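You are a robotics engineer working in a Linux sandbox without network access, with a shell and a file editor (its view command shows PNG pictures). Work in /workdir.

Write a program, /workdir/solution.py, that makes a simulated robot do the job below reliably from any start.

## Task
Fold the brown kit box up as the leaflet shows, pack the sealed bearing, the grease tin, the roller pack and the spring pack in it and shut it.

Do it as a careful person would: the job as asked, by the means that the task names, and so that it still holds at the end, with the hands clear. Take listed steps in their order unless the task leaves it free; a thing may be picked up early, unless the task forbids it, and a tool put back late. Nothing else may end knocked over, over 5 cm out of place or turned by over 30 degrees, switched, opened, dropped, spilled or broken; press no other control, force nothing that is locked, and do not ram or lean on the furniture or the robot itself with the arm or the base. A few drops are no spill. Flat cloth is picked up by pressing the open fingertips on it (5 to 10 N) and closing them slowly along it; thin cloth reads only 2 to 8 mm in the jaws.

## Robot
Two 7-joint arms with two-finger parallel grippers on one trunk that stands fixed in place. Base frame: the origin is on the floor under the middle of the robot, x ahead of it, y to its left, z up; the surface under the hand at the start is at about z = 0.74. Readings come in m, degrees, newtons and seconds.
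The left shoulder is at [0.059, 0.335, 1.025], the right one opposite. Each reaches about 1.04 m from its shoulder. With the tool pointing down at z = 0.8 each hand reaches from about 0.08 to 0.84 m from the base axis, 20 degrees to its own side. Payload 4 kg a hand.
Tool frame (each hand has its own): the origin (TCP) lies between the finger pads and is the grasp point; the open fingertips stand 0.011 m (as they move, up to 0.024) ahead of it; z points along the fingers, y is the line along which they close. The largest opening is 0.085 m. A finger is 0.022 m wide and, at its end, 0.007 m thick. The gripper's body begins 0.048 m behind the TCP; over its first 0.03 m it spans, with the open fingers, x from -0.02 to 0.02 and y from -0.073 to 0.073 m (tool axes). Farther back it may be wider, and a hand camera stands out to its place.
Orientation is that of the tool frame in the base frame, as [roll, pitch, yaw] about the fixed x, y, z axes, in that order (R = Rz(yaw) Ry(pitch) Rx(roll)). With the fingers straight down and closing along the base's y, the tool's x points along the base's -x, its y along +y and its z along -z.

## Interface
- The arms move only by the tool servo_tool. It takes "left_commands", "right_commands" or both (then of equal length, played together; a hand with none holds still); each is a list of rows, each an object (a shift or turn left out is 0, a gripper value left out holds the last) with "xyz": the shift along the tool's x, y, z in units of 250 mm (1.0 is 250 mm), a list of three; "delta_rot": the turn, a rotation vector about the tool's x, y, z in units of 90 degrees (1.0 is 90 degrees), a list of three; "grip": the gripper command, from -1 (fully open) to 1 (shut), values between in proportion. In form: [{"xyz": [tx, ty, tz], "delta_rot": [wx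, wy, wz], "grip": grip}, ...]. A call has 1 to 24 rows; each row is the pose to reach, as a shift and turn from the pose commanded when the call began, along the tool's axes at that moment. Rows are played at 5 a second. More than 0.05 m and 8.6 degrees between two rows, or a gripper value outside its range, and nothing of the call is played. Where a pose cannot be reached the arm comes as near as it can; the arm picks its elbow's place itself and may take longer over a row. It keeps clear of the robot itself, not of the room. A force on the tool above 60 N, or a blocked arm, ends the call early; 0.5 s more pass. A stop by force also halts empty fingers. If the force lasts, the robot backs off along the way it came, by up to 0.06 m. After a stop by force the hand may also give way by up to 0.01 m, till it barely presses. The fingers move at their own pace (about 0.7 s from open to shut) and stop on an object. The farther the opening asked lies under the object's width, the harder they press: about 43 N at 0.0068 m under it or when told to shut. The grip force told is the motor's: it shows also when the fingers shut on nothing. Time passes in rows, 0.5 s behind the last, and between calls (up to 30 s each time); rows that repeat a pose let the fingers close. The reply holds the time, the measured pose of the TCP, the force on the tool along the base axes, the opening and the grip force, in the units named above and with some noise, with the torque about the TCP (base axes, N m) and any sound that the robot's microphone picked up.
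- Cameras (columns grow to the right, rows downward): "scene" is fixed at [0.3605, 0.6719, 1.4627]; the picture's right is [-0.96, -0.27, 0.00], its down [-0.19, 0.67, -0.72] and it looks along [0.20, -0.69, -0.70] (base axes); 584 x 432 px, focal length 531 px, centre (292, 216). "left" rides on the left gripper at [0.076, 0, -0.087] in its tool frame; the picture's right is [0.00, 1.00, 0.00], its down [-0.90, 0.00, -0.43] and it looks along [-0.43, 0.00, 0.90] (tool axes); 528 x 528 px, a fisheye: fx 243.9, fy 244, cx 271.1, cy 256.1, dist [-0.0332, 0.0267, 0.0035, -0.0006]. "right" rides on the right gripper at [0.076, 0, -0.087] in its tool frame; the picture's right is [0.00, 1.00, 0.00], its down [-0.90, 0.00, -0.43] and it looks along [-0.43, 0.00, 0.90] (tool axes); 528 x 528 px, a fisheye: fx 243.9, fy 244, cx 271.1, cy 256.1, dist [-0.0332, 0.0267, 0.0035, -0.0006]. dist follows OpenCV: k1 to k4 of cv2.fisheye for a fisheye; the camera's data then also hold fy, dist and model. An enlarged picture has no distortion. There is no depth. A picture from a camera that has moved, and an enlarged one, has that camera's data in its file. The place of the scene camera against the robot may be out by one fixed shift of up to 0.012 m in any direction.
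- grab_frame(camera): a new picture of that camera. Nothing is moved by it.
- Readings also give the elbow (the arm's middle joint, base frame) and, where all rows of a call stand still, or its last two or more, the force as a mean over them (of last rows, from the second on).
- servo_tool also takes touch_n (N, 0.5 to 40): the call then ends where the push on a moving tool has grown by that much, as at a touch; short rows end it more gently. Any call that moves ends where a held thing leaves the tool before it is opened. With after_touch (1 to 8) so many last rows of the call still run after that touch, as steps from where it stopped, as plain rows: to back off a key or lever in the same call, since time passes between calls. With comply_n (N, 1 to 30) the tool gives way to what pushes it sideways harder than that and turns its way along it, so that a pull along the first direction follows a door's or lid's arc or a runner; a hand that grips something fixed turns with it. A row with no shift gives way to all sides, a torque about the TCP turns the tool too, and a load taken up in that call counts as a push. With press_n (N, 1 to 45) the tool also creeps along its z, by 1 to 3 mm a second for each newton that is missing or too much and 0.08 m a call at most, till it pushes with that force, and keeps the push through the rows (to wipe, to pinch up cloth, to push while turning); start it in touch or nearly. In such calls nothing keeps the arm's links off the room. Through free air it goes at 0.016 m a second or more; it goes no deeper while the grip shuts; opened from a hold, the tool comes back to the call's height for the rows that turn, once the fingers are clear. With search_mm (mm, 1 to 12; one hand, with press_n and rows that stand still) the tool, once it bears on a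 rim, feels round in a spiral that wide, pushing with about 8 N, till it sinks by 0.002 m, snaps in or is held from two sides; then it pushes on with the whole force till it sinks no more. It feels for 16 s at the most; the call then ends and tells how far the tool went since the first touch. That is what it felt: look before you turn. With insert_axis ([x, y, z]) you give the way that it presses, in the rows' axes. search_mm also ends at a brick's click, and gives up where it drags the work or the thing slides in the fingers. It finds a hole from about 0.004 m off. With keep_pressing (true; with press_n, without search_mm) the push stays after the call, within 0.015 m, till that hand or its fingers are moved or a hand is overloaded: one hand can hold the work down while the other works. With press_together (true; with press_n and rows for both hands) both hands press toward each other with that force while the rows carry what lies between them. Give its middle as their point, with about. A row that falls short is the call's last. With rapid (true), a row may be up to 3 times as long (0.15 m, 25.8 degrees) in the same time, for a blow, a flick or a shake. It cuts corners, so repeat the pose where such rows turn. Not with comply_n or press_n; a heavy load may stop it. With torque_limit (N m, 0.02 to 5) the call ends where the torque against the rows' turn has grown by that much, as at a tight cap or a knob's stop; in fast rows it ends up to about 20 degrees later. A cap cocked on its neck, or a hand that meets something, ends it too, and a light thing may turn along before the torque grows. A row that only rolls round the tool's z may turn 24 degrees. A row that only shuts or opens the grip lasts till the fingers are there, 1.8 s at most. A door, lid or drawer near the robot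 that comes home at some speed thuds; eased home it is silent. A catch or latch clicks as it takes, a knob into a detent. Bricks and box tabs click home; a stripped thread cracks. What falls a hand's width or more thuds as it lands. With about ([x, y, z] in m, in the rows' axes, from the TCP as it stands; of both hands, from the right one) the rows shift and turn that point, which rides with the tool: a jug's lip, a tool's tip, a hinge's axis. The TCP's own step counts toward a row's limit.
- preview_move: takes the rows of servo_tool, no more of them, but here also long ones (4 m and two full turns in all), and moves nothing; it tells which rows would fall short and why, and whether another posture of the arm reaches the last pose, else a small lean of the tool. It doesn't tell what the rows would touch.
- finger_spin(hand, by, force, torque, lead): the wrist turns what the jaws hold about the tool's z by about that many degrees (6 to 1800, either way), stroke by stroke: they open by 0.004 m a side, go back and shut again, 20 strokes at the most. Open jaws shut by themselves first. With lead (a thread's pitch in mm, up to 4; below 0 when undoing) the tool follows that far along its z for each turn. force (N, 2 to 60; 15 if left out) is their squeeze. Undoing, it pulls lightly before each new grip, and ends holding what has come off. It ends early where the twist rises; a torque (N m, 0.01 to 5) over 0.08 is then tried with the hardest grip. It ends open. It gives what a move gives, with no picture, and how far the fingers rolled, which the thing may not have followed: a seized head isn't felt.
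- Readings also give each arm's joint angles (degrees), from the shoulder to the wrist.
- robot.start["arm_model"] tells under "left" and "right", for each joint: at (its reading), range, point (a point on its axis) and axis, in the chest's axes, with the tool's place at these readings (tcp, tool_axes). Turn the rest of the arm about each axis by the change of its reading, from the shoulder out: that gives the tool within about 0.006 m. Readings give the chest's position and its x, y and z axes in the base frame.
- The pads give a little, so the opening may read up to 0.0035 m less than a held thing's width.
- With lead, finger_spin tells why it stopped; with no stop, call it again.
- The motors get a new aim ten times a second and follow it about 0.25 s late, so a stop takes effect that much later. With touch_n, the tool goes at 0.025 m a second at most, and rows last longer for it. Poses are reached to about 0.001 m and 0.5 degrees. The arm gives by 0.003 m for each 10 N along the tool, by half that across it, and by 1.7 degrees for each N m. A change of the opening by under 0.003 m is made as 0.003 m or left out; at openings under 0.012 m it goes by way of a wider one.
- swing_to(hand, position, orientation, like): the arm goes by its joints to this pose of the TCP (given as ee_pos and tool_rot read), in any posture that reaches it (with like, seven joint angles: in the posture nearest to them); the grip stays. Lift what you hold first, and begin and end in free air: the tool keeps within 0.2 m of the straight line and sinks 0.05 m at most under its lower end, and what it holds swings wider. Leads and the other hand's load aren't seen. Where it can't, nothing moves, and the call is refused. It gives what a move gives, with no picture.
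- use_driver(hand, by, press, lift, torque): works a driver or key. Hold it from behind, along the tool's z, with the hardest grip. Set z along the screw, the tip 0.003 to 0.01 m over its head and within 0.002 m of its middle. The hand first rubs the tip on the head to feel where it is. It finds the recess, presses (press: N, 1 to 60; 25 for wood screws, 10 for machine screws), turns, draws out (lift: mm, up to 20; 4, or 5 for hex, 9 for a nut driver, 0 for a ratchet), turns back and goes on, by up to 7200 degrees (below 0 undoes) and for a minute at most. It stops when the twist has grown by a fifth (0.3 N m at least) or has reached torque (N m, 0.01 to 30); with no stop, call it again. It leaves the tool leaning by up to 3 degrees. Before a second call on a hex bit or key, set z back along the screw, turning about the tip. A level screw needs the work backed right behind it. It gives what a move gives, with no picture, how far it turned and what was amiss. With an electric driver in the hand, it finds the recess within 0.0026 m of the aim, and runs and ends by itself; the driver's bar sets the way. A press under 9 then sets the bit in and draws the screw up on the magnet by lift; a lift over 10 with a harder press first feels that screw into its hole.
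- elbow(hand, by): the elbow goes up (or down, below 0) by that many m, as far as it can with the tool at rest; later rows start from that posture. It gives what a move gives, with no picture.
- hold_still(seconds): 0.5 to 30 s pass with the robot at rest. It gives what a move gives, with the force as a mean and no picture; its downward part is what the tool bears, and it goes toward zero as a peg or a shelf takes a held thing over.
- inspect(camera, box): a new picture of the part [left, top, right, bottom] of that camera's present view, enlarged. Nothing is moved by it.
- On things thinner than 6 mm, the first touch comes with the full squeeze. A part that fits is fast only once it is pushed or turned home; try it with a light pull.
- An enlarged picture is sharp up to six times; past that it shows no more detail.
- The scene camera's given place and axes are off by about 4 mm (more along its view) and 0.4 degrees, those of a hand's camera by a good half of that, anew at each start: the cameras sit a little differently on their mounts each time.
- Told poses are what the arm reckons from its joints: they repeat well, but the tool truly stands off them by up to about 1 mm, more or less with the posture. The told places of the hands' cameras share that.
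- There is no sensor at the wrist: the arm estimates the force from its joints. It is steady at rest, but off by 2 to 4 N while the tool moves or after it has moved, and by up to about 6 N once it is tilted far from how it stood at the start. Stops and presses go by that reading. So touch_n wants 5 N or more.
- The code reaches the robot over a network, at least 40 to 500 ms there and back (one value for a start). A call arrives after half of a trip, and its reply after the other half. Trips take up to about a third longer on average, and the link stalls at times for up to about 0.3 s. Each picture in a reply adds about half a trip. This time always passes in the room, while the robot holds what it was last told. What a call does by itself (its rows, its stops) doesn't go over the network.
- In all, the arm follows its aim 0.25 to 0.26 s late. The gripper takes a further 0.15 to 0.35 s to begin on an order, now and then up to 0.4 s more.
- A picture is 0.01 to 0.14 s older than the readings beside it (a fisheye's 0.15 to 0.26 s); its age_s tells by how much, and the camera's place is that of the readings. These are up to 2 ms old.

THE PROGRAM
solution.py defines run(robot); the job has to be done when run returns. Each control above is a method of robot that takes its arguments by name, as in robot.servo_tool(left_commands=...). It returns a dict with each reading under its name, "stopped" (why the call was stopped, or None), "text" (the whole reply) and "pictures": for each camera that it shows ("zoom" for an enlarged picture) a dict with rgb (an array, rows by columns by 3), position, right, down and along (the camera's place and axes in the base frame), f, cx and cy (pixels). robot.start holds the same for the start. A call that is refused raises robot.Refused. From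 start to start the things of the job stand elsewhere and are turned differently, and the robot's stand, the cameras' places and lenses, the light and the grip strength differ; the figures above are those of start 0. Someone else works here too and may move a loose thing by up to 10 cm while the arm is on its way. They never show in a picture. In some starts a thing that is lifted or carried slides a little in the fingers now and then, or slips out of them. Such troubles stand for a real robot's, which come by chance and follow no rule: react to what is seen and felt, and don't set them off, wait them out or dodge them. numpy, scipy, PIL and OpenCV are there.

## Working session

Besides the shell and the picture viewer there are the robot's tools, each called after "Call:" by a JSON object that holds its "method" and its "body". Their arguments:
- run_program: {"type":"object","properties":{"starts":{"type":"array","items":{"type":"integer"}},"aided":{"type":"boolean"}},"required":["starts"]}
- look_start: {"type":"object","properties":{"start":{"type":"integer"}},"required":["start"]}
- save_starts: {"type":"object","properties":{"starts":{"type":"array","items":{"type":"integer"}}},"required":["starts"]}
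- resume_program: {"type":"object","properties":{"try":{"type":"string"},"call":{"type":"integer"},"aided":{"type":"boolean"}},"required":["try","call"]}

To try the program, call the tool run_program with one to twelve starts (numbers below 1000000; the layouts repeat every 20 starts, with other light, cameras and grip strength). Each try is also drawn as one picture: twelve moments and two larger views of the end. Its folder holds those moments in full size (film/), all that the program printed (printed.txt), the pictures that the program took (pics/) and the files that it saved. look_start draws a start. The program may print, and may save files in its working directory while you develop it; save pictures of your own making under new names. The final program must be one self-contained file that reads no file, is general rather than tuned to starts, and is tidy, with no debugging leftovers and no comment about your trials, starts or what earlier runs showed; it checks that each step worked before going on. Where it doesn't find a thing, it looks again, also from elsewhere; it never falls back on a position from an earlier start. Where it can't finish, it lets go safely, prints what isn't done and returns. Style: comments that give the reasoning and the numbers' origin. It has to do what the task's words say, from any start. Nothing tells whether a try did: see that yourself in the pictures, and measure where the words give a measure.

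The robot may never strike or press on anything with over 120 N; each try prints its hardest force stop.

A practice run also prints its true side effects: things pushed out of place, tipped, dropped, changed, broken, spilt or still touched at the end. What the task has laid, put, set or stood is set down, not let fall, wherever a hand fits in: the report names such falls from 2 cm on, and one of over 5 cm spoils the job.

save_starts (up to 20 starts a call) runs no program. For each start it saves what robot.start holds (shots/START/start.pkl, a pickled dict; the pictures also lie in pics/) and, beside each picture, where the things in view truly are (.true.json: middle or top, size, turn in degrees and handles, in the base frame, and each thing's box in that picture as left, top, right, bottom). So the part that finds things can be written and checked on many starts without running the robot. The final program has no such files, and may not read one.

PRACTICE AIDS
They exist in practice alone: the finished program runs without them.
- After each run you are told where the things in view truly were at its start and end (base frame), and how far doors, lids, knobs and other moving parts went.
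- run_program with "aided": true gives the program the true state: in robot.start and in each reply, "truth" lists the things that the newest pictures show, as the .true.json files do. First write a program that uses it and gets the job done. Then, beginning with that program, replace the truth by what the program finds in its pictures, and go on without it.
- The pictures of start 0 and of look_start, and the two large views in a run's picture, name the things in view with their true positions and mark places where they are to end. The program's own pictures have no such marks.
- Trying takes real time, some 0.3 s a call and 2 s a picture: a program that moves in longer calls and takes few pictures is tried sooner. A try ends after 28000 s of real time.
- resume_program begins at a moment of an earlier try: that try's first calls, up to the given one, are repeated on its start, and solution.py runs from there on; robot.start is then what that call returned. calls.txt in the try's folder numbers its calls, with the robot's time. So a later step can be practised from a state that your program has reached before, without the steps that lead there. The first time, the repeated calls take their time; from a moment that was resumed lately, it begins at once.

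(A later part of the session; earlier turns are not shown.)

View /workdir/pics/m0.png

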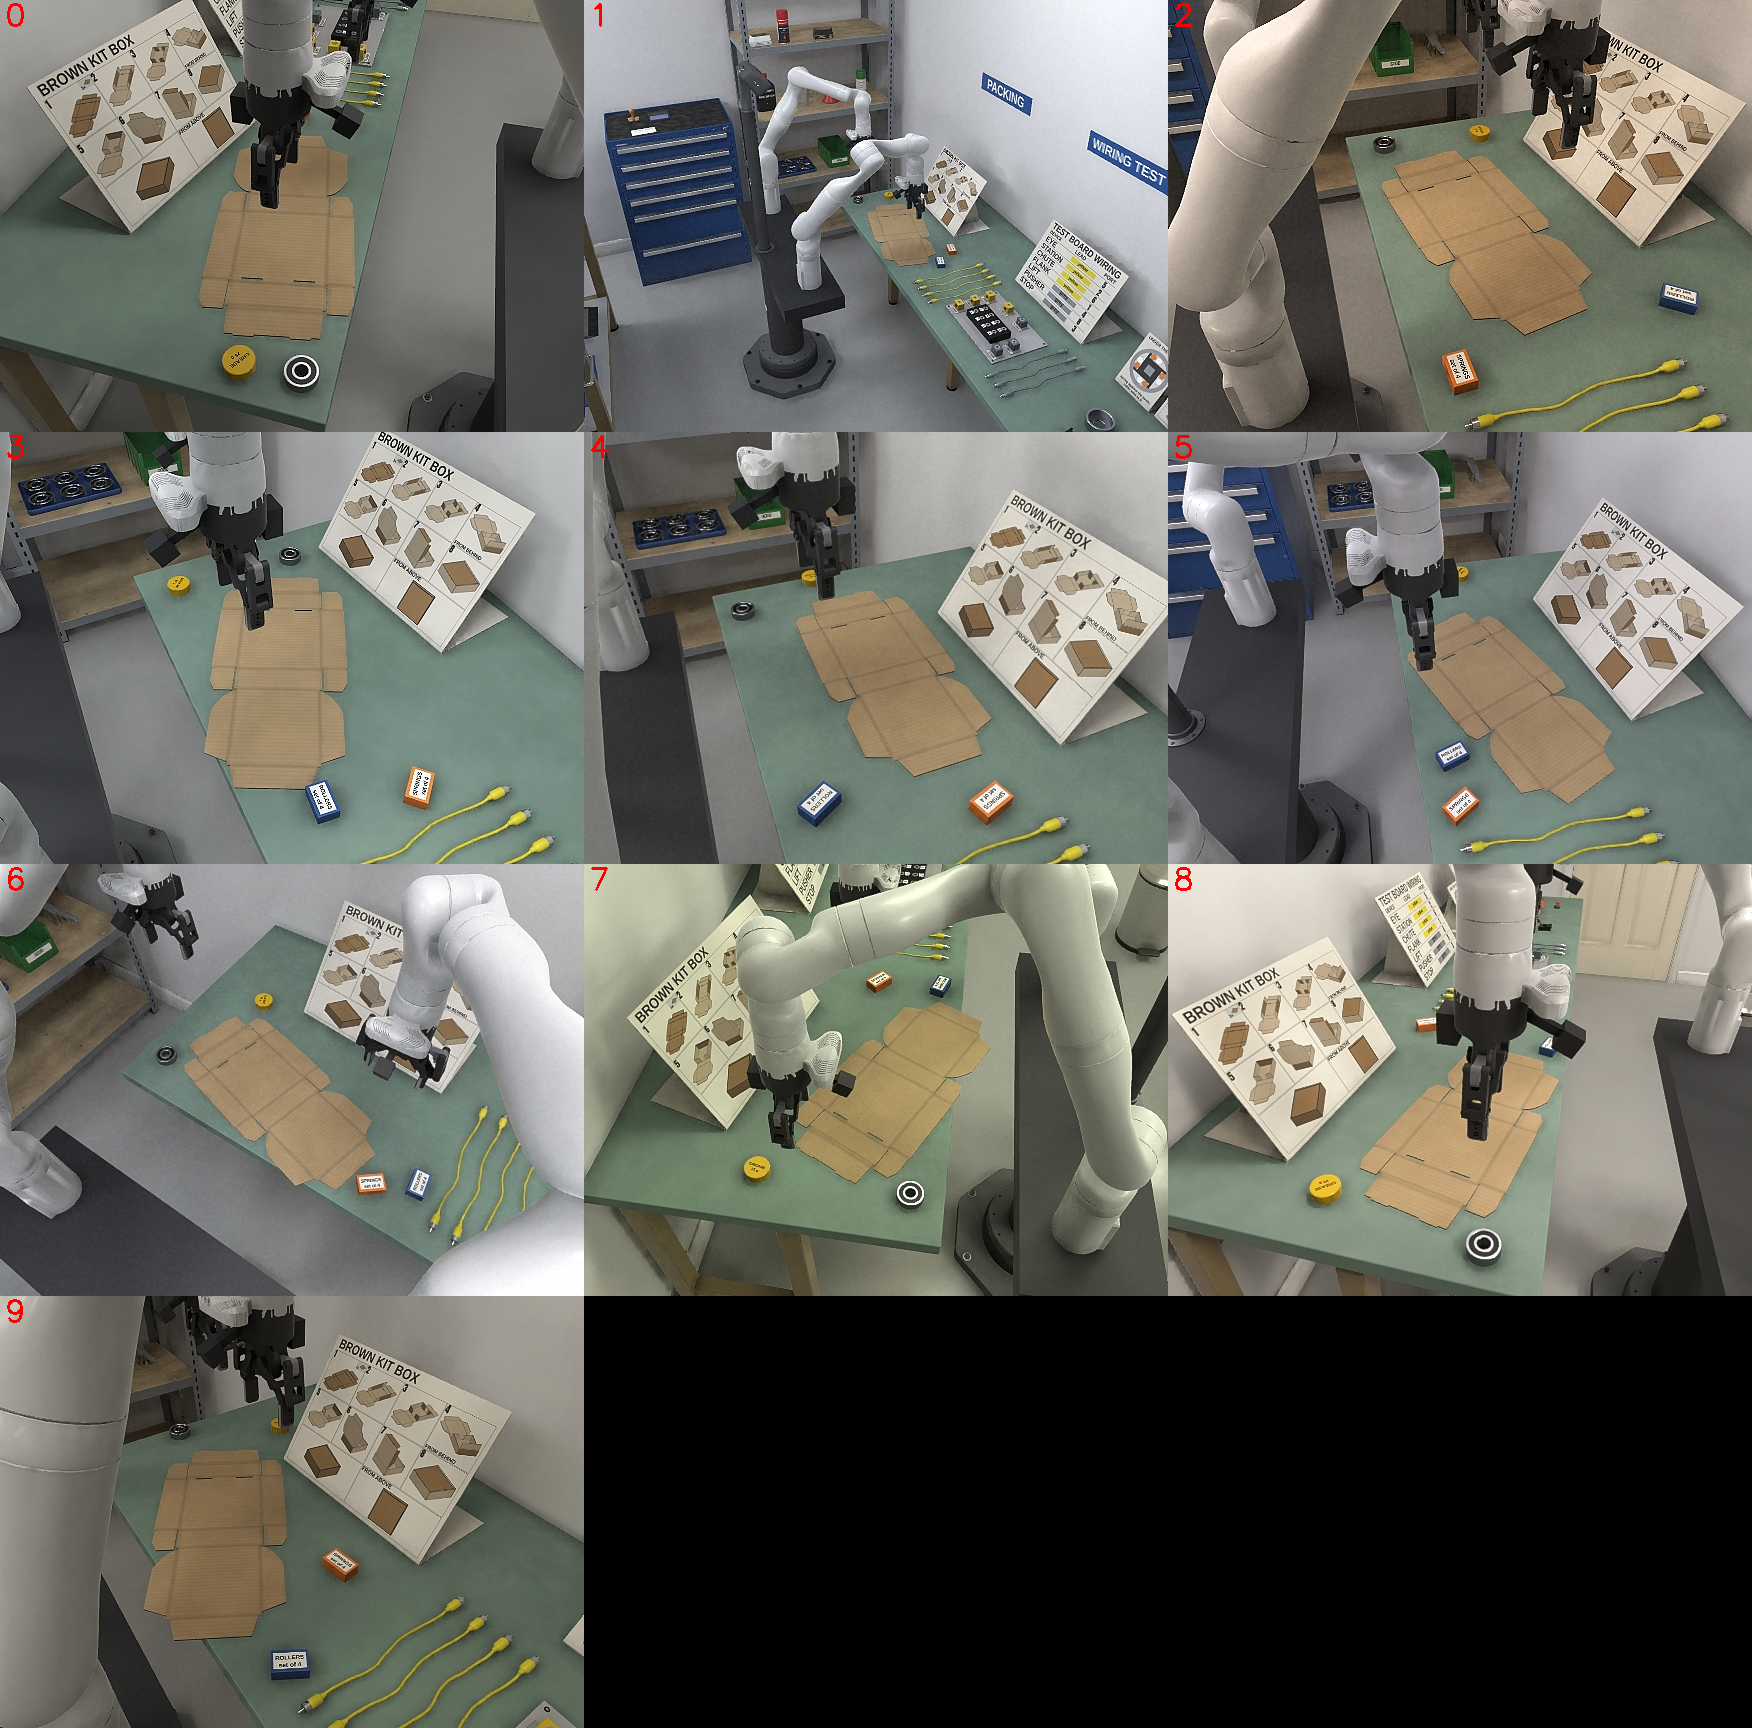

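View /workdir/pics/m1.png

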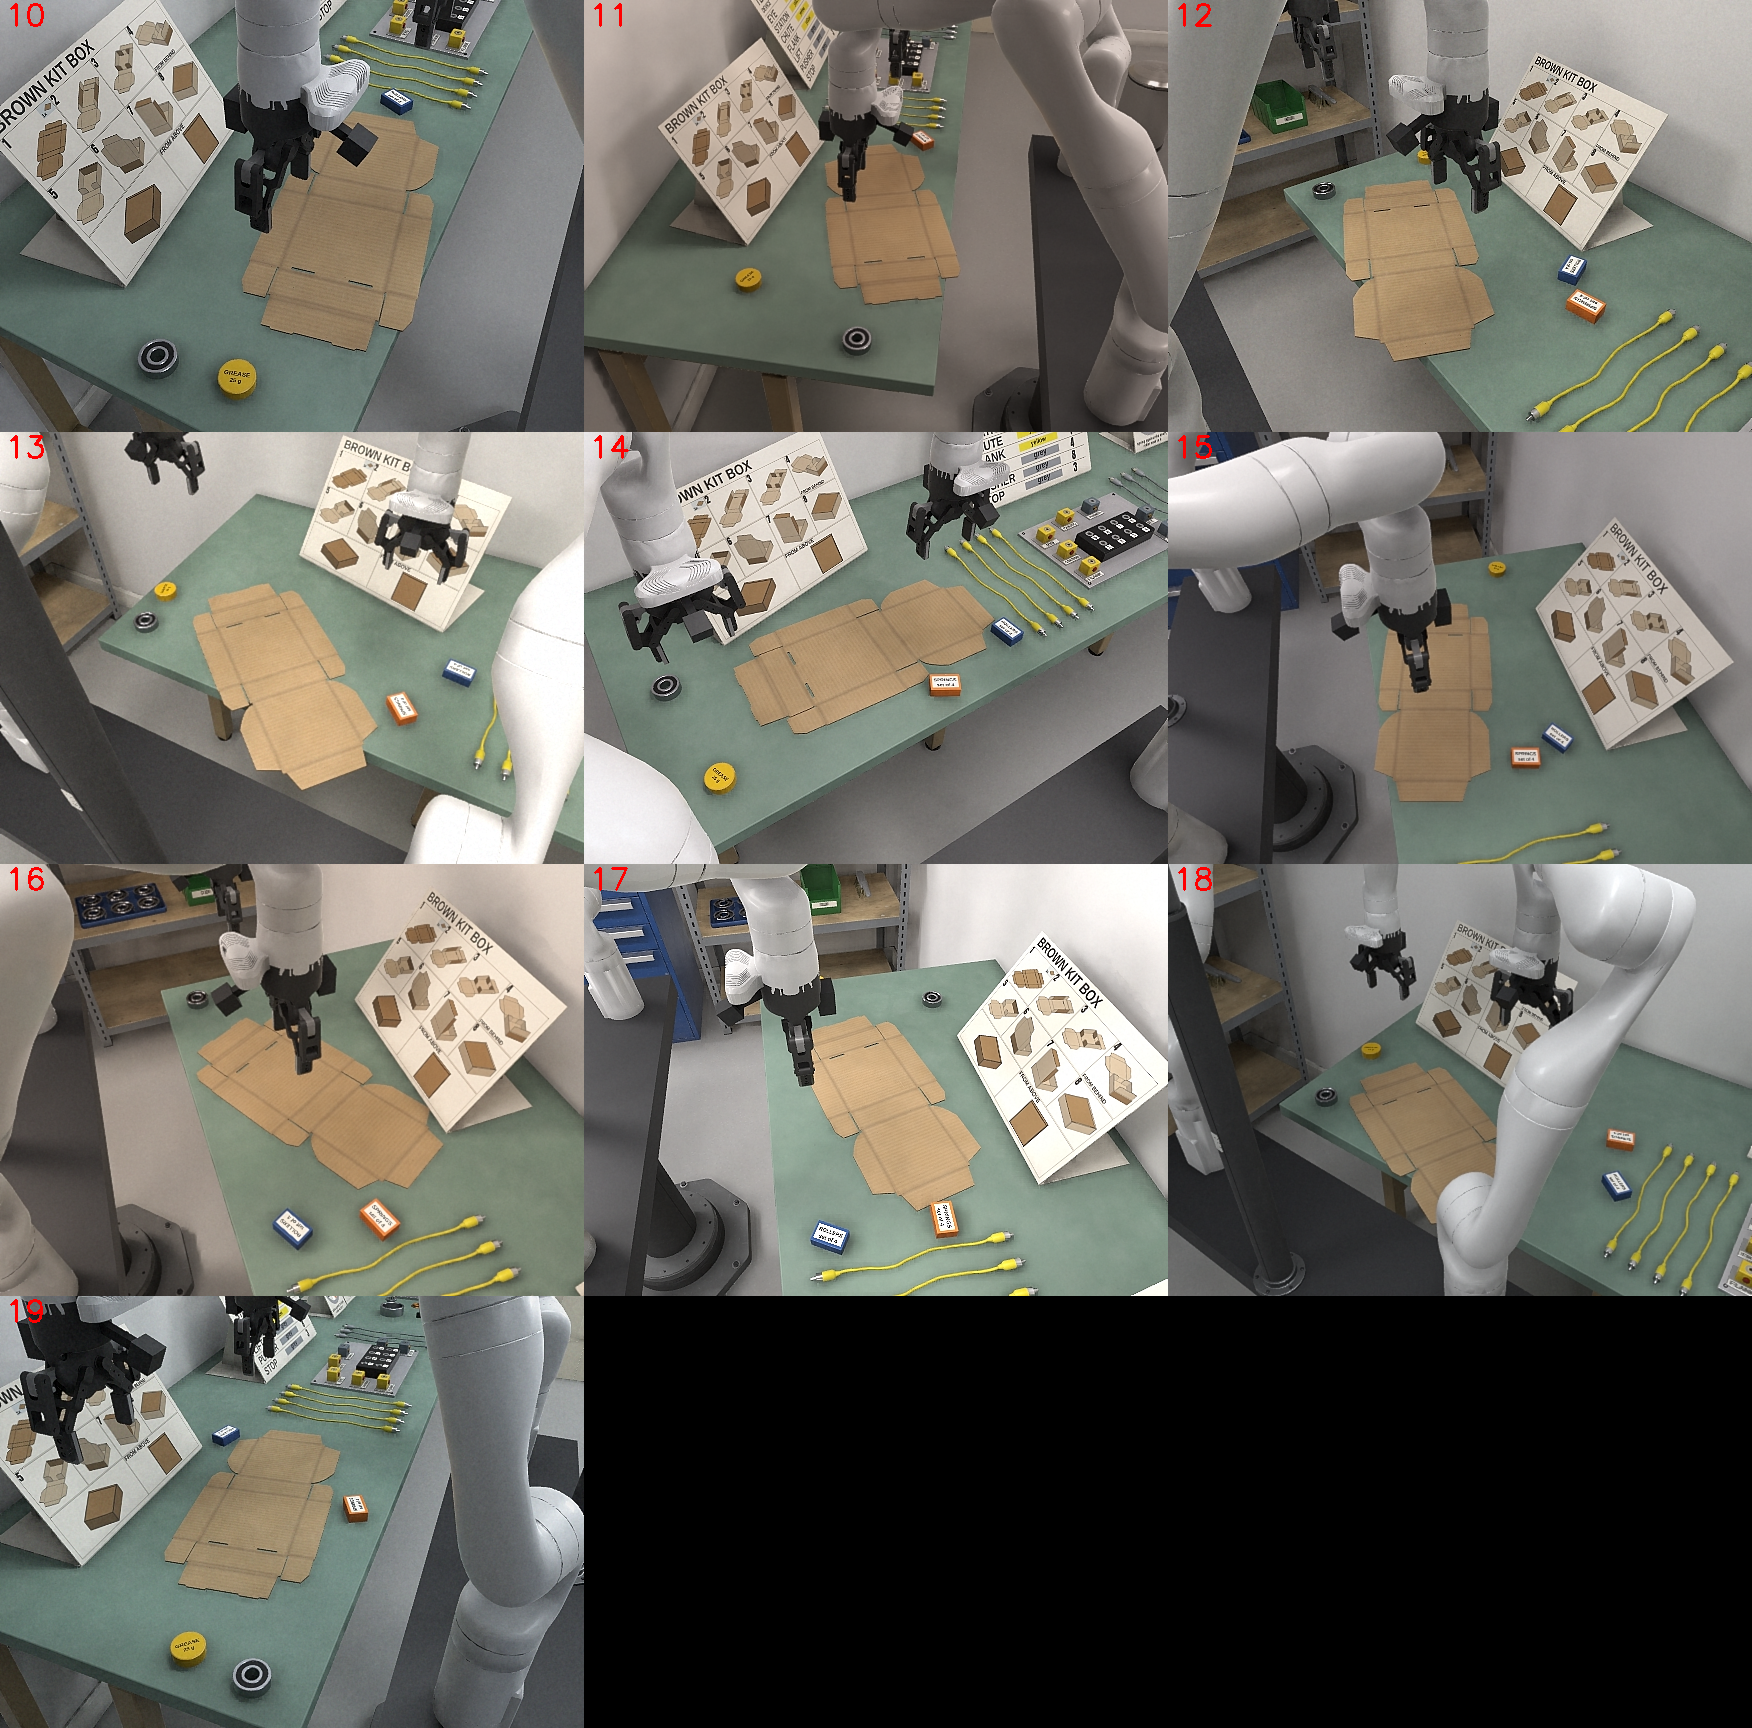

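```bash
cd /workdir; cat > tab.py <<'E'
import json,numpy as np,pickle
for i in range(20):
    T={}
    for c in ['scene','left','right']:
        for t in json.load(open(f'shots/{i}/pics/000_{c}.true.json'))['things']:
            T.setdefault(t['name'],t)
    b=T['brown kit box']
    d=pickle.load(open(f'shots/{i}/start.pkl','rb'))
    print(i,b['centre'],b['size'],b['yaw'],T['brown kit box inside']['size'],[ (n[:6],T[n]['centre'][:2],T[n]['yaw']) for n in ['sealed bearing','grease tin','roller pack','spring pack'] if n in T], d['chest position'],d['left_ee_pos'],d['right_ee_pos'], d['left_tool_rot'])
    if i in (1,2,4,14):
        ax=np.array(T['brown kit box front wall']['axis']);ax/=np.linalg.norm(ax)
        ay=np.cross([0,0,1],ax)
        R=np.array([ax,ay,[0,0,1]])
        for n,t in T.items():
            if 'pivot' in t:
                c=np.array(b['centre'])
                print('   ',n,(R@(np.array(t['centre'])-c)*1000).round(1),'piv',(R@(np.array(t['pivot'])-c)*1000).round(1),'ax',(R@t['axis']).round(2),[(R@(np.array(h)-c)*1000).round(1) for h in t.get('handles',[])],t['now'],t['shut_open'])
        print([ (n,t['size']) for n,t in T.items() if 'size' in t])
E
python3 tab.py
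```

```text
0 [0.552, 0.05, 0.741] [0.163, 0.173, 0.003] -169.0 [0.136, 0.136] [('sealed', [0.453, 0.289], -17.0), ('grease', [0.546, 0.297], 57.0), ('roller', [0.511, -0.364], 86.0), ('spring', [0.629, -0.353], -95.0)] [-0.0001, -0.0, 1.0247] [0.5153, 0.1726, 1.0162] [0.489, -0.2372, 1.0006] [-180.0, 0.0, -179.9]
1 [0.585, -0.049, 0.741] [0.163, 0.173, 0.003] 168.0 [0.136, 0.136] [('sealed', [0.492, 0.238], 2.0), ('grease', [0.656, 0.216], 49.0), ('roller', [0.62, -0.423], -109.0), ('spring', [0.711, -0.353], 76.0)] [0.0001, 0.0001, 1.0249] [0.5091, 0.191, 0.9879] [0.5239, -0.3441, 0.987] [-180.0, -0.1, -179.9]
    brown kit box lid flap [   0.8 -318.6    0. ] piv [   1.3 -298.     0. ] ax [-1.  0.  0.] [array([   1.5, -330.7,    0. ])] 0.0 [90.0, 0.0]
    brown kit box lid [   0.6 -217.1    0. ] piv [   0.6 -135.1    0. ] ax [-1.  0.  0.] [] 0.0 [90.0, 0.0]
    brown kit box right front ear [-106.2  112.5    0. ] piv [-106.9   83.6    0. ] ax [ 1. -0.  0.] [array([-102. ,  134.9,    0. ])] -0.0 [90.0, 0.0]
    brown kit box left lid wing [  96.6 -220.2    0. ] piv [  78.2 -216.1    0. ] ax [ 0. -1.  0.] [array([ 111.4, -231.2,    0. ])] 0.0 [90.0, 0.0]
    brown kit box right lid wing [ -95.1 -220.2    0. ] piv [ -76.3 -217.     0. ] ax [-0.  1.  0.] [array([-108.9, -231.5,    0. ])] 0.0 [90.0, 0.0]
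    brown kit box inner wall [ -0.6 166.9   0. ] piv [ -0.2 142.4   0. ] ax [ 1. -0.  0.] [array([ -0.2, 183.4,   0. ])] 0.0 [90.0, 0.0]
    brown kit box wall top [ -0.5 139.3   0. ] piv [1.000e-01 1.363e+02 0.000e+00] ax [ 1. -0.  0.] [] -0.0 [90.0, 0.0]
    brown kit box front wall [ -0.5 111.6   0. ] piv [-0.1 87.1  0. ] ax [ 1. -0.  0.] [] -0.0 [90.0, 0.0]
[('brown kit box', [0.163, 0.173, 0.003]), ('sealed bearing', [0.052, 0.052, 0.018]), ('brown kit box inside', [0.136, 0.136]), ('grease tin', [0.049, 0.049, 0.02]), ('roller pack', [0.056, 0.036, 0.022]), ('spring pack', [0.056, 0.036, 0.022]), ('yellow plug', [0.014, 0.014, 0.04])]
2 [0.442, 0.012, 0.741] [0.163, 0.173, 0.003] -171.0 [0.136, 0.136] [('sealed', [0.335, 0.273], 129.0), ('grease', [0.564, 0.254], -94.0), ('roller', [0.705, -0.345], 140.0), ('spring', [0.317, -0.372], -89.0)] [-0.0, -0.0001, 1.0249] [0.5211, 0.1554, 1.0327] [0.4877, -0.2397, 1.0587] [180.0, 0.0, -179.9]
    brown kit box left front ear [106.3 112.5   0. ] piv [107.6  82.9   0. ] ax [ 1. -0.  0.] [array([ 96.8, 135.3,   0. ])] -0.0 [90.0, 0.0]
    brown kit box wall top [  1.3 139.6   0. ] piv [  0.6 135.6   0. ] ax [ 1. -0.  0.] [] -0.0 [90.0, 0.0]
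    brown kit box front wall [  0.8 111.3   0. ] piv [ 0.9 87.   0. ] ax [ 1. -0.  0.] [] -0.0 [90.0, 0.0]
    brown kit box inner wall [  0.7 167.    0. ] piv [  0.8 142.7   0. ] ax [ 1. -0.  0.] [array([  1.2, 183.1,   0. ])] 0.0 [90.0, 0.0]
    brown kit box left side [106.4   0.    0. ] piv [82.  -0.1  0. ] ax [ 0. -1.  0.] [] 0.0 [90.0, 0.0]
    brown kit box lid [  -0.6 -216.7    0. ] piv [   0.3 -135.8    0. ] ax [-1.  0.  0.] [] 0.0 [90.0, 0.0]
    brown kit box lid flap [  -0.7 -318.     0. ] piv [  -0.7 -298.7    0. ] ax [-1.  0.  0.] [array([  -0.8, -331.1,    0. ])] 0.0 [90.0, 0.0]
    brown kit box left lid wing [  96.1 -220.2    0. ] piv [  76.4 -217.     0. ] ax [ 0. -1.  0.] [array([ 109.5, -231.4,    0. ])] 0.0 [90.0, 0.0]
    brown kit box right lid wing [ -96.4 -220.4    0. ] piv [ -77.5 -216.4    0. ] ax [-0.  1.  0.] [array([-110.3, -231.4,    0. ])] 0.0 [90.0, 0.0]
    brown kit box back wall [   0.2 -111.5    0. ] piv [  0.3 -86.1   0. ] ax [-1.  0.  0.] [] -0.0 [90.0, 0.0]
[('brown kit box', [0.163, 0.173, 0.003]), ('sealed bearing', [0.052, 0.052, 0.018]), ('brown kit box inside', [0.136, 0.136]), ('grease tin', [0.049, 0.049, 0.02]), ('roller pack', [0.056, 0.036, 0.022]), ('spring pack', [0.056, 0.036, 0.022])]
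3 [0.568, 0.016, 0.741] [0.163, 0.173, 0.003] 152.0 [0.136, 0.136] [('sealed', [0.702, 0.244], 133.0), ('grease', [0.433, 0.254], -131.0), ('roller', [0.466, -0.343], -97.0), ('spring', [0.612, -0.391], 43.0)] [0.0, 0.0001, 1.0248] [0.5146, 0.1748, 0.9867] [0.4124, -0.2048, 1.0762] [-180.0, 0.0, 180.0]
4 [0.534, 0.189, 0.741] [0.163, 0.173, 0.003] 180.0 [0.136, 0.136] [('sealed', [0.307, 0.395], 117.0), ('grease', [0.489, 0.473], 3.0), ('roller', [0.32, -0.149], -150.0), ('spring', [0.554, -0.24], -163.0)] [-0.0, 0.0, 1.0248] [0.4616, 0.4229, 1.0343] [0.376, -0.0074, 1.047] [-179.9, -0.1, -179.9]
    brown kit box inner wall [  1. 167.   0.] piv [  1. 143.   0.] ax [1. 0. 0.] [array([  1., 183.,   0.])] 0.0 [90.0, 0.0]
    brown kit box right lid wing [ -97. -220.    0.] piv [ -78. -217.    0.] ax [0. 1. 0.] [array([-111., -231.,    0.])] 0.0 [90.0, 0.0]
    brown kit box wall top [  1. 140.   0.] piv [  1. 136.   0.] ax [1. 0. 0.] [] -0.0 [90.0, 0.0]
    brown kit box right front ear [-105.  113.    0.] piv [-106.   84.    0.] ax [1. 0. 0.] [array([-101.,  136.,    0.])] -0.0 [90.0, 0.0]
    brown kit box right back ear [-106. -110.    0.] piv [-107.  -82.    0.] ax [-1.  0.  0.] [array([-102., -131.,    0.])] 0.0 [90.0, 0.0]
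    brown kit box front wall [  1. 112.   0.] piv [ 1. 87.  0.] ax [1. 0. 0.] [] -0.0 [90.0, 0.0]
    brown kit box lid [  -1. -217.    0.] piv [   0. -135.    0.] ax [-1.  0.  0.] [] 0.0 [90.0, 0.0]
    brown kit box back wall [   0. -111.    0.] piv [  0. -86.   0.] ax [-1.  0.  0.] [] -0.0 [90.0, 0.0]
    brown kit box left front ear [107. 112.   0.] piv [107.  83.   0.] ax [1. 0. 0.] [array([ 97., 135.,   0.])] -0.0 [90.0, 0.0]
    brown kit box lid flap [  -1. -318.    0.] piv [  -1. -298.    0.] ax [-1.  0.  0.] [array([  -1., -331.,    0.])] 0.0 [90.0, 0.0]
[('brown kit box', [0.163, 0.173, 0.003]), ('sealed bearing', [0.052, 0.052, 0.018]), ('brown kit box inside', [0.136, 0.136]), ('grease tin', [0.049, 0.049, 0.02]), ('roller pack', [0.056, 0.036, 0.022]), ('spring pack', [0.056, 0.036, 0.022])]
5 [0.583, 0.026, 0.741] [0.163, 0.173, 0.003] -158.0 [0.136, 0.136] [('sealed', [0.504, 0.393], 113.0), ('grease', [0.6, 0.381], 48.0), ('roller', [0.469, -0.178], 18.0), ('spring', [0.465, -0.28], 31.0)] [-0.0001, -0.0, 1.025] [0.4536, 0.2996, 1.0437] [0.4265, -0.1722, 1.0706] [-180.0, 0.1, -179.9]
6 [0.527, 0.156, 0.741] [0.163, 0.173, 0.003] 164.0 [0.136, 0.136] [('sealed', [0.448, 0.379], 118.0), ('grease', [0.733, 0.276], -156.0), ('roller', [0.476, -0.294], 5.0), ('spring', [0.422, -0.21], -53.0)] [0.0001, 0.0, 1.0247] [0.5174, 0.3325, 1.0641] [0.5184, -0.1628, 1.0125] [179.9, 0.0, -179.9]
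7 [0.458, 0.094, 0.741] [0.163, 0.173, 0.003] 153.0 [0.136, 0.136] [('sealed', [0.368, 0.309], 176.0), ('grease', [0.668, 0.3], 169.0), ('roller', [0.361, -0.284], 72.0), ('spring', [0.516, -0.277], -130.0)] [-0.0, 0.0001, 1.0246] [0.5559, 0.3429, 1.0029] [0.5319, -0.113, 0.9993] [-179.9, 0.1, 180.0]
8 [0.586, 0.17, 0.741] [0.163, 0.173, 0.003] 168.0 [0.136, 0.136] [('sealed', [0.491, 0.392], 53.0), ('grease', [0.763, 0.349], 43.0), ('roller', [0.446, -0.204], -106.0), ('spring', [0.774, -0.242], -151.0)] [0.0001, 0.0002, 1.0248] [0.4984, 0.3808, 0.9981] [0.5191, -0.1599, 1.0362] [179.9, 0.1, 180.0]
9 [0.439, 0.063, 0.741] [0.163, 0.173, 0.003] 149.0 [0.136, 0.136] [('sealed', [0.48, 0.36], 136.0), ('grease', [0.704, 0.237], 138.0), ('roller', [0.33, -0.337], -32.0), ('spring', [0.518, -0.227], -83.0)] [-0.0001, 0.0, 1.0248] [0.5087, 0.1906, 0.9955] [0.444, -0.1185, 1.0396] [-180.0, 0.0, 180.0]
10 [0.488, 0.03, 0.741] [0.163, 0.173, 0.003] -170.0 [0.136, 0.136] [('sealed', [0.623, 0.344], -6.0), ('grease', [0.513, 0.323], -162.0), ('roller', [0.538, -0.351], 155.0), ('spring', [0.738, -0.27], -7.0)] [-0.0002, 0.0001, 1.0247] [0.496, 0.222, 1.0055] [0.442, -0.1271, 1.051] [-180.0, 0.0, -180.0]
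11 [0.484, -0.01, 0.741] [0.163, 0.173, 0.003] -163.0 [0.136, 0.136] [('sealed', [0.497, 0.286], 129.0), ('grease', [0.735, 0.178], -115.0), ('roller', [0.653, -0.383], -25.0), ('spring', [0.449, -0.369], -48.0)] [-0.0001, 0.0001, 1.025] [0.5263, 0.1379, 0.998] [0.498, -0.218, 1.0409] [-179.9, 0.1, -180.0]
12 [0.552, 0.03, 0.741] [0.163, 0.173, 0.003] 155.0 [0.136, 0.136] [('sealed', [0.473, 0.267], 137.0), ('grease', [0.758, 0.261], -174.0), ('roller', [0.729, -0.277], -158.0), ('spring', [0.676, -0.356], 103.0)] [0.0001, -0.0, 1.0246] [0.4934, 0.2279, 1.0467] [0.4817, -0.2515, 1.0083] [-180.0, 0.1, 180.0]
13 [0.451, 0.114, 0.741] [0.163, 0.173, 0.003] 139.0 [0.136, 0.136] [('sealed', [0.385, 0.38], -143.0), ('grease', [0.488, 0.403], 17.0), ('roller', [0.548, -0.274], 84.0), ('spring', [0.41, -0.198], 44.0)] [0.0, 0.0001, 1.0247] [0.536, 0.3602, 1.0123] [0.5228, -0.1471, 0.9818] [-180.0, 0.0, -180.0]
14 [0.576, -0.012, 0.741] [0.163, 0.173, 0.003] 176.0 [0.136, 0.136] [('sealed', [0.682, 0.298], -146.0), ('grease', [0.448, 0.281], -159.0), ('roller', [0.449, -0.339], -174.0), ('spring', [0.406, -0.148], -122.0)] [0.0001, 0.0, 1.0248] [0.4906, 0.2344, 1.0241] [0.5066, -0.1966, 0.9991] [-179.9, 0.0, 180.0]Traceback (most recent call last):
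  File "/workdir/tab.py", line 11, in <module>
    ax=np.array(T['brown kit box front wall']['axis']);ax/=np.linalg.norm(ax)
                ~^^^^^^^^^^^^^^^^^^^^^^^^^^^^
KeyError: 'brown kit box front wall'
```

```bash
cd /workdir; sed -i 's/if i in (1,2,4,14)/if i in ()/' tab.py; python3 tab.py | tail -6
cat > lib.py <<'E'
import numpy as np, cv2, math, time
from scipy.spatial.transform import Rotation as Rot
def rpy(r): return Rot.from_euler('xyz', r, degrees=True).as_matrix()
DOWN=np.array([[-1.,0,0],[0,1,0],[0,0,-1]])
def Rz(d): return Rot.from_euler('z',d,degrees=True).as_matrix()
def Ry(d): return Rot.from_euler('y',d,degrees=True).as_matrix()
def Rx(d): return Rot.from_euler('x',d,degrees=True).as_matrix()
E
cat > solution.py <<'E'
import numpy as np, cv2, math, time
from scipy.spatial.transform import Rotation as Rot
def rpy(r): return Rot.from_euler('xyz', r, degrees=True).as_matrix()
DOWN=np.array([[-1.,0,0],[0,1,0],[0,0,-1]])
def Rz(d): return Rot.from_euler('z',d,degrees=True).as_matrix()
def Ry(d): return Rot.from_euler('y',d,degrees=True).as_matrix()
def Rx(d): return Rot.from_euler('x',d,degrees=True).as_matrix()
class B:
    def __init__(s,robot):
        s.r=robot; s.last=robot.start
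        s.p={h:np.array(robot.start[h+'_ee_pos']) for h in('left','right')}
        s.R={h:rpy(robot.start[h+'_tool_rot']) for h in('left','right')}
    def go(s,h,p,R,grip=None,**kw):
        p=np.array(p,float)
        d=s.R[h].T@(p-s.p[h]); w=Rot.from_matrix(s.R[h].T@R).as_rotvec(degrees=True)
        n=max(1,int(np.ceil(max(np.linalg.norm(d)/0.03,np.linalg.norm(w)/7))))
        rows=[dict(xyz=list(d*(i+1)/n/0.25),delta_rot=list(w*(i+1)/n/90)) for i in range(n)]
        if grip is not None:
            for r in rows: r['grip']=grip
        s.last=s.r.servo_tool(**{h+'_commands':rows},**kw)
        s.p[h]=p; s.R[h]=R
        return s.last
def run(robot):
    b=B(robot)
    for box in ([350,60,584,315],[350,60,480,190],[450,100,584,230],[350,150,480,280],[440,180,570,310]):
        robot.inspect(camera='scene',box=box)
    r=b.go('right',[0.45,-0.25,1.05],DOWN)
    print(r['text']); print(r.keys(), r['pictures'].keys())
    r=b.go('left',[0.55,0.12,1.0],Ry(-35)@DOWN)
    print(r['text'])
    robot.inspect(camera='left',box=[130,100,410,380])
    r=b.go('left',[0.55,0.19,0.95],Ry(20)@DOWN)
    robot.grab_frame(camera='left')
    robot.inspect(camera='left',box=[130,100,410,380])
    r=b.go('left',[0.55,0.3,0.95],DOWN,grip=1)
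    print(r['text'])
    robot.grab_frame(camera='scene')
E
```

```text
14 [0.576, -0.012, 0.741] [0.163, 0.173, 0.003] 176.0 [0.136, 0.136] [('sealed', [0.682, 0.298], -146.0), ('grease', [0.448, 0.281], -159.0), ('roller', [0.449, -0.339], -174.0), ('spring', [0.406, -0.148], -122.0)] [0.0001, 0.0, 1.0248] [0.4906, 0.2344, 1.0241] [0.5066, -0.1966, 0.9991] [-179.9, 0.0, 180.0]
15 [0.559, 0.0, 0.741] [0.163, 0.173, 0.003] 166.0 [0.136, 0.136] [('sealed', [0.514, 0.284], -166.0), ('grease', [0.795, 0.276], -34.0), ('roller', [0.765, -0.266], -55.0), ('spring', [0.684, -0.292], -14.0)] [0.0, -0.0001, 1.0248] [0.4813, 0.253, 1.002] [0.4921, -0.2303, 1.0658] [180.0, 0.0, -179.9]
16 [0.545, -0.032, 0.741] [0.163, 0.173, 0.003] -152.0 [0.136, 0.136] [('sealed', [0.429, 0.268], 156.0), ('grease', [0.701, 0.253], 26.0), ('roller', [0.44, -0.363], 117.0), ('spring', [0.579, -0.398], -73.0)] [-0.0001, -0.0, 1.0246] [0.5091, 0.1902, 0.983] [0.4865, -0.2422, 1.0392] [-180.0, 0.0, -180.0]
17 [0.631, -0.03, 0.741] [0.163, 0.173, 0.003] -167.0 [0.136, 0.136] [('sealed', [0.85, 0.191], 72.0), ('grease', [0.558, 0.323], -114.0), ('roller', [0.49, -0.393], -32.0), ('spring', [0.686, -0.403], -96.0)] [0.0001, 0.0001, 1.025] [0.4469, 0.1113, 1.0705] [0.4916, -0.2319, 1.0221] [180.0, 0.1, -180.0]
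18 [0.408, 0.046, 0.741] [0.163, 0.173, 0.003] 154.0 [0.136, 0.136] [('sealed', [0.327, 0.267], -170.0), ('grease', [0.524, 0.3], -56.0), ('roller', [0.462, -0.403], -128.0), ('spring', [0.588, -0.358], 110.0)] [-0.0002, 0.0001, 1.0247] [0.5032, 0.2042, 0.9779] [0.4136, -0.2009, 1.0807] [-179.9, 0.0, 180.0]
19 [0.481, 0.07, 0.741] [0.163, 0.173, 0.003] -172.0 [0.136, 0.136] [('sealed', [0.338, 0.393], 10.0), ('grease', [0.441, 0.383], -137.0), ('roller', [0.67, -0.181], 74.0), ('spring', [0.313, -0.018], -61.0)] [-0.0, -0.0, 1.0249] [0.5143, 0.3717, 1.0774] [0.5353, -0.0923, 0.9839] [-180.0, 0.0, 180.0]
```

Call:
{"method": "run_program", "body": {"starts": [4], "aided": true}}

```text
start 4: the program ran to its end; ended at 12 s after 13 calls; force stops 0; side effects: none; picture: runs/002_start4/film.png
truly, at the start (base frame, m): brown kit box middle [0.534, 0.189, 0.741], turned 180.0 degrees; sealed bearing middle [0.307, 0.395, 0.749], turned 117.0 degrees; brown kit box inside top [0.534, 0.188, 0.743], turned 180.0 degrees; grease tin middle [0.489, 0.473, 0.75], turned 3.0 degrees; roller pack middle [0.32, -0.149, 0.751], turned -150.0 degrees; spring pack middle [0.554, -0.24, 0.751], turned -163.0 degrees; brown kit box inner wall middle [0.535, 0.356, 0.741], turned to 0.0 degrees (shut 90.0, open 0.0); brown kit box right lid wing middle [0.437, -0.031, 0.741], turned to 0.0 degrees (shut 90.0, open 0.0); brown kit box wall top middle [0.535, 0.329, 0.741], turned to -0.0 degrees (shut 90.0, open 0.0); brown kit box right front ear middle [0.429, 0.302, 0.741], turned to -0.0 degrees (shut 90.0, open 0.0); brown kit box right back ear middle [0.428, 0.079, 0.741], turned to 0.0 degrees (shut 90.0, open 0.0); brown kit box front wall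 middle [0.535, 0.301, 0.741], turned to -0.0 degrees (shut 90.0, open 0.0); brown kit box lid middle [0.533, -0.028, 0.741], turned to 0.0 degrees (shut 90.0, open 0.0); brown kit box back wall middle [0.534, 0.078, 0.741], turned to -0.0 degrees (shut 90.0, open 0.0); brown kit box left front ear middle [0.641, 0.301, 0.741], turned to -0.0 degrees (shut 90.0, open 0.0); brown kit box lid flap middle [0.533, -0.129, 0.741], turned to 0.0 degrees (shut 90.0, open 0.0)
truly, at the end (base frame, m): brown kit box middle [0.534, 0.189, 0.741], turned 180.0 degrees; sealed bearing middle [0.307, 0.395, 0.749], turned 117.0 degrees; brown kit box inside top [0.534, 0.188, 0.743], turned 180.0 degrees; grease tin middle [0.489, 0.473, 0.75], turned 3.0 degrees; roller pack middle [0.32, -0.149, 0.751], turned -150.0 degrees; spring pack middle [0.554, -0.24, 0.751], turned -163.0 degrees; brown kit box front wall middle [0.535, 0.301, 0.741], turned to -0.0 degrees (shut 90.0, open 0.0); brown kit box wall top middle [0.535, 0.329, 0.741], turned to -0.0 degrees (shut 90.0, open 0.0); brown kit box inner wall middle [0.535, 0.356, 0.741], turned to 0.0 degrees (shut 90.0, open 0.0); brown kit box left front ear middle [0.641, 0.301, 0.741], turned to -0.0 degrees (shut 90.0, open 0.0); brown kit box right front ear middle [0.429, 0.302, 0.741], turned to -0.0 degrees (shut 90.0, open 0.0); brown kit box left side middle [0.64, 0.189, 0.741], turned to 0.0 degrees (shut 90.0, open 0.0); brown kit box right side middle [0.428, 0.19, 0.741], turned to 0.0 degrees (shut 90.0, open 0.0); brown kit box back wall middle [0.534, 0.078, 0.741], turned to -0.0 degrees (shut 90.0, open 0.0); yellow lead middle [0.472, -0.302, 0.743]; brown kit box left back ear middle [0.64, 0.078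, 0.741], turned to 0.0 degrees (shut 90.0, open 0.0)
truly, parts that move: brown kit box inner wall turns from 90 (shut) to 0 (open) degrees: 0 at the start, 0 to 0 on the way, 0 at the end; brown kit box right lid wing turns from 90 (shut) to 0 (open) degrees: 0 at the start, 0 to 0 on the way, 0 at the end; brown kit box wall top turns from 90 (shut) to 0 (open) degrees: -0 at the start, -0 to -0 on the way, -0 at the end; brown kit box right front ear turns from 90 (shut) to 0 (open) degrees: -0 at the start, -0 to -0 on the way, -0 at the end; brown kit box right back ear turns from 90 (shut) to 0 (open) degrees: 0 at the start, 0 to 0 on the way, 0 at the end; brown kit box front wall turns from 90 (shut) to 0 (open) degrees: -0 at the start, -0 to -0 on the way, -0 at the end; brown kit box lid turns from 90 (shut) to 0 (open) degrees: 0 at the start, 0 to 0 on the way, 0 at the end; brown kit box back wall turns from 90 (shut) to 0 (open) degrees: -0 at the start, -0 to -0 on the way, -0 at the end
les: [11.7, 16.4, 33.2, 91.7, -9.2, 74.9, -157.2]
left_elbow: [0.181, 0.312, 1.428]
right_ee_pos: [0.4499, -0.25, 1.0501]
right_tool_rot: [179.8, -0.1, 180.0]
right_contact_force: [0.1, 0.6, 0.5]
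right_moment: [-0.01, 0.09, -0.15]
right_opening: 0.0851
right_grip_force: 0.0
right_joint angles: [15.2, 12.7, 5.1, 91.3, -1.4, 76.2, 170.1]
right_elbow: [0.1508, -0.311, 1.4351]
right joints allow a turn about the tool's z of: [360.0, -10.0]
chest position: [-0.0, 0.0, 1.0248]
chest axes: [[1.0, 0.0, 0.0], [0.0, 1.0, 0.0], [0.0, 0.0, 1.0]]
dict_keys(['stopped', 'text', 'clock', 'left_ee_pos', 'left_tool_rot', 'left_contact_force', 'left_moment', 'left_opening', 'left_grip_force', 'left_joint angles', 'left_elbow', 'right_ee_pos', 'right_tool_rot', 'right_contact_force', 'right_moment', 'right_opening', 'right_grip_force', 'right_joint angles', 'right_elbow', "right joints allow a turn about the tool's z of", 'chest position', 'chest axes', 'truth', 'pictures']) dict_keys([])
clock: 6.4
left_ee_pos: [0.5501, 0.1202, 0.9999]
left_tool_rot: [179.6, 34.9, 179.8]
left_contact_force: [1.0, 0.1, -0.7]
left_moment: [-0.16, 0.05, -0.11]
left_opening: 0.0851
left_grip_force: 0.1
left_joint angles: [85.8, 30.8, 76.1, 109.4, -35.2, 31.5, -175.6]
left_elbow: [0.0861, 0.1111, 1.3829]
right_ee_pos: [0.4498, -0.2498, 1.0501]
right_tool_rot: [180.0, 0.0, -179.9]
right_contact_force: [0.0, 0.2, 2.0]
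right_moment: [-0.01, -0.04, -0.23]
right_opening: 0.0851
right_grip_force: 0.1
right_joint angles: [15.4, 12.6, 5.0, 91.3, -1.2, 76.1, 169.9]
right_elbow: [0.1508, -0.311, 1.4351]
left joints allow a turn about the tool's z of: [360.0, -20.0]
chest position: [-0.0, 0.0001, 1.0248]
chest axes: [[1.0, 0.0, 0.0], [0.0, 1.0, 0.0], [0.0, 0.0, 1.0]]
clock: 11.5
left_ee_pos: [0.551, 0.2993, 0.9496]
left_tool_rot: [179.7, 0.0, -179.9]
left_contact_force: [0.6, 0.2, -1.1]
left_moment: [-0.11, -0.03, -0.18]
left_opening: 0.0
left_grip_force: 26.1
left_joint angles: [40.0, 41.1, 65.0, 87.0, -37.6, 76.0, -151.4]
left_elbow: [0.2809, 0.1558, 1.338]
right_ee_pos: [0.4497, -0.2499, 1.0502]
right_tool_rot: [180.0, 0.0, -179.9]
right_contact_force: [1.3, 0.6, 1.4]
right_moment: [0.02, 0.28, -0.26]
right_opening: 0.0851
right_grip_force: 0.1
right_joint angles: [15.4, 12.6, 5.0, 91.4, -1.2, 76.1, 169.9]
right_elbow: [0.1509, -0.3111, 1.435]
left joints allow a turn about the tool's z of: [360.0, -40.0]
chest position: [-0.0, 0.0, 1.0248]
chest axes: [[1.0, 0.0, 0.0], [0.0, 1.0, 0.0], [0.0, 0.0, 1.0]]
```

```bash
cd /workdir; ls -R runs/002_start4 | head -60; cat runs/002_start4/calls.txt; cat runs/002_start4/pics/*zoom*.json | head -c 1500
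```

```text
runs/002_start4:
calls.txt
film
film.png
pics
printed.txt
solution.py

runs/002_start4/film:
00_0s.png
01_0s.png
02_6s.png
03_6s.png
04_6s.png
05_12s.png
06_12s.png
07_12s.png
08_12s.png
09_12s.png
10_12s.png
11_12s.png

runs/002_start4/pics:
000_left.json
000_left.png
000_right.json
000_right.png
000_scene.json
000_scene.png
001_zoom.json
001_zoom.png
002_zoom.json
002_zoom.png
003_zoom.json
003_zoom.png
004_zoom.json
004_zoom.png
005_zoom.json
005_zoom.png
009_zoom.json
009_zoom.png
011_left.json
011_left.png
012_zoom.json
012_zoom.png
015_scene.json
015_scene.png
1 0.1 s inspect
2 0.3 s inspect
3 0.5 s inspect
4 0.8 s inspect
5 1.0 s inspect
6 3.5 s servo_tool
7 6.4 s servo_tool
8 6.6 s inspect
9 8.9 s servo_tool
10 9.1 s grab_frame
11 9.2 s inspect
12 11.5 s servo_tool
13 11.7 s grab_frame
{"position": [0.2288, -0.5927, 1.4006], "right": [0.929, -0.3701, 0.0], "down": [-0.2311, -0.5801, -0.781], "along": [0.2891, 0.7256, -0.6245], "f": 871.3, "cx": 89.3, "cy": 264.3, "age_s": 0.106}{"position": [0.2288, -0.5927, 1.4006], "right": [0.929, -0.3701, 0.0], "down": [-0.2311, -0.5801, -0.781], "along": [0.2891, 0.7256, -0.6245], "f": 1709.1, "cx": -116.7, "cy": 518.4, "age_s": 0.107}{"position": [0.2288, -0.5927, 1.4006], "right": [0.929, -0.3701, 0.0], "down": [-0.2311, -0.5801, -0.781], "along": [0.2891, 0.7256, -0.6245], "f": 1709.1, "cx": -386.3, "cy": 385.5, "age_s": 0.118}{"position": [0.2288, -0.5927, 1.4006], "right": [0.929, -0.3701, 0.0], "down": [-0.2311, -0.5801, -0.781], "along": [0.2891, 0.7256, -0.6245], "f": 1709.1, "cx": -116.7, "cy": 219.3, "age_s": 0.082}{"position": [0.2288, -0.5927, 1.4006], "right": [0.929, -0.3701, 0.0], "down": [-0.2311, -0.5801, -0.781], "along": [0.2891, 0.7256, -0.6245], "f": 1709.1, "cx": -386.3, "cy": 119.6, "age_s":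 0.083}{"position": [0.4386, 0.12, 1.0285], "right": [0.0024, 1.0, 0.0043], "down": [0.4935, -0.0049, 0.8697], "along": [0.8697, -0.0, -0.4935], "f": 335.5, "cx": 266.6, "cy": 302.4, "age_s": 0.18}{"position": [0.5093, 0.19, 1.0579], "right": [-0.0004, 1.0, -0.0005], "down": [0.9954, 0.0004, 0.0958], "along": [0.0958, -0.0005, -0.9954], "f": 335.5, "cx": 266.6, "cy": 302.4, "age_s": 0.183}
```

```bash
cd /workdir; python3 -c "
import cv2,numpy as np
P='runs/002_start4/pics/'
ims=[cv2.resize(cv2.imread(P+f),(700,700),interpolation=cv2.INTER_CUBIC) for f in ['002_zoom.png','003_zoom.png','004_zoom.png','005_zoom.png']]
cv2.imwrite('pics/a.png',np.vstack([np.hstack(ims[:2]),np.hstack(ims[2:])]))
ims=[cv2.resize(cv2.imread(P+f),(700,700),interpolation=cv2.INTER_CUBIC) for f in ['009_zoom.png','011_left.png','012_zoom.png','015_scene.png']]
cv2.imwrite('pics/b.png',np.vstack([np.hstack(ims[:2]),np.hstack(ims[2:])]))
"
```

```text
(no output)
```

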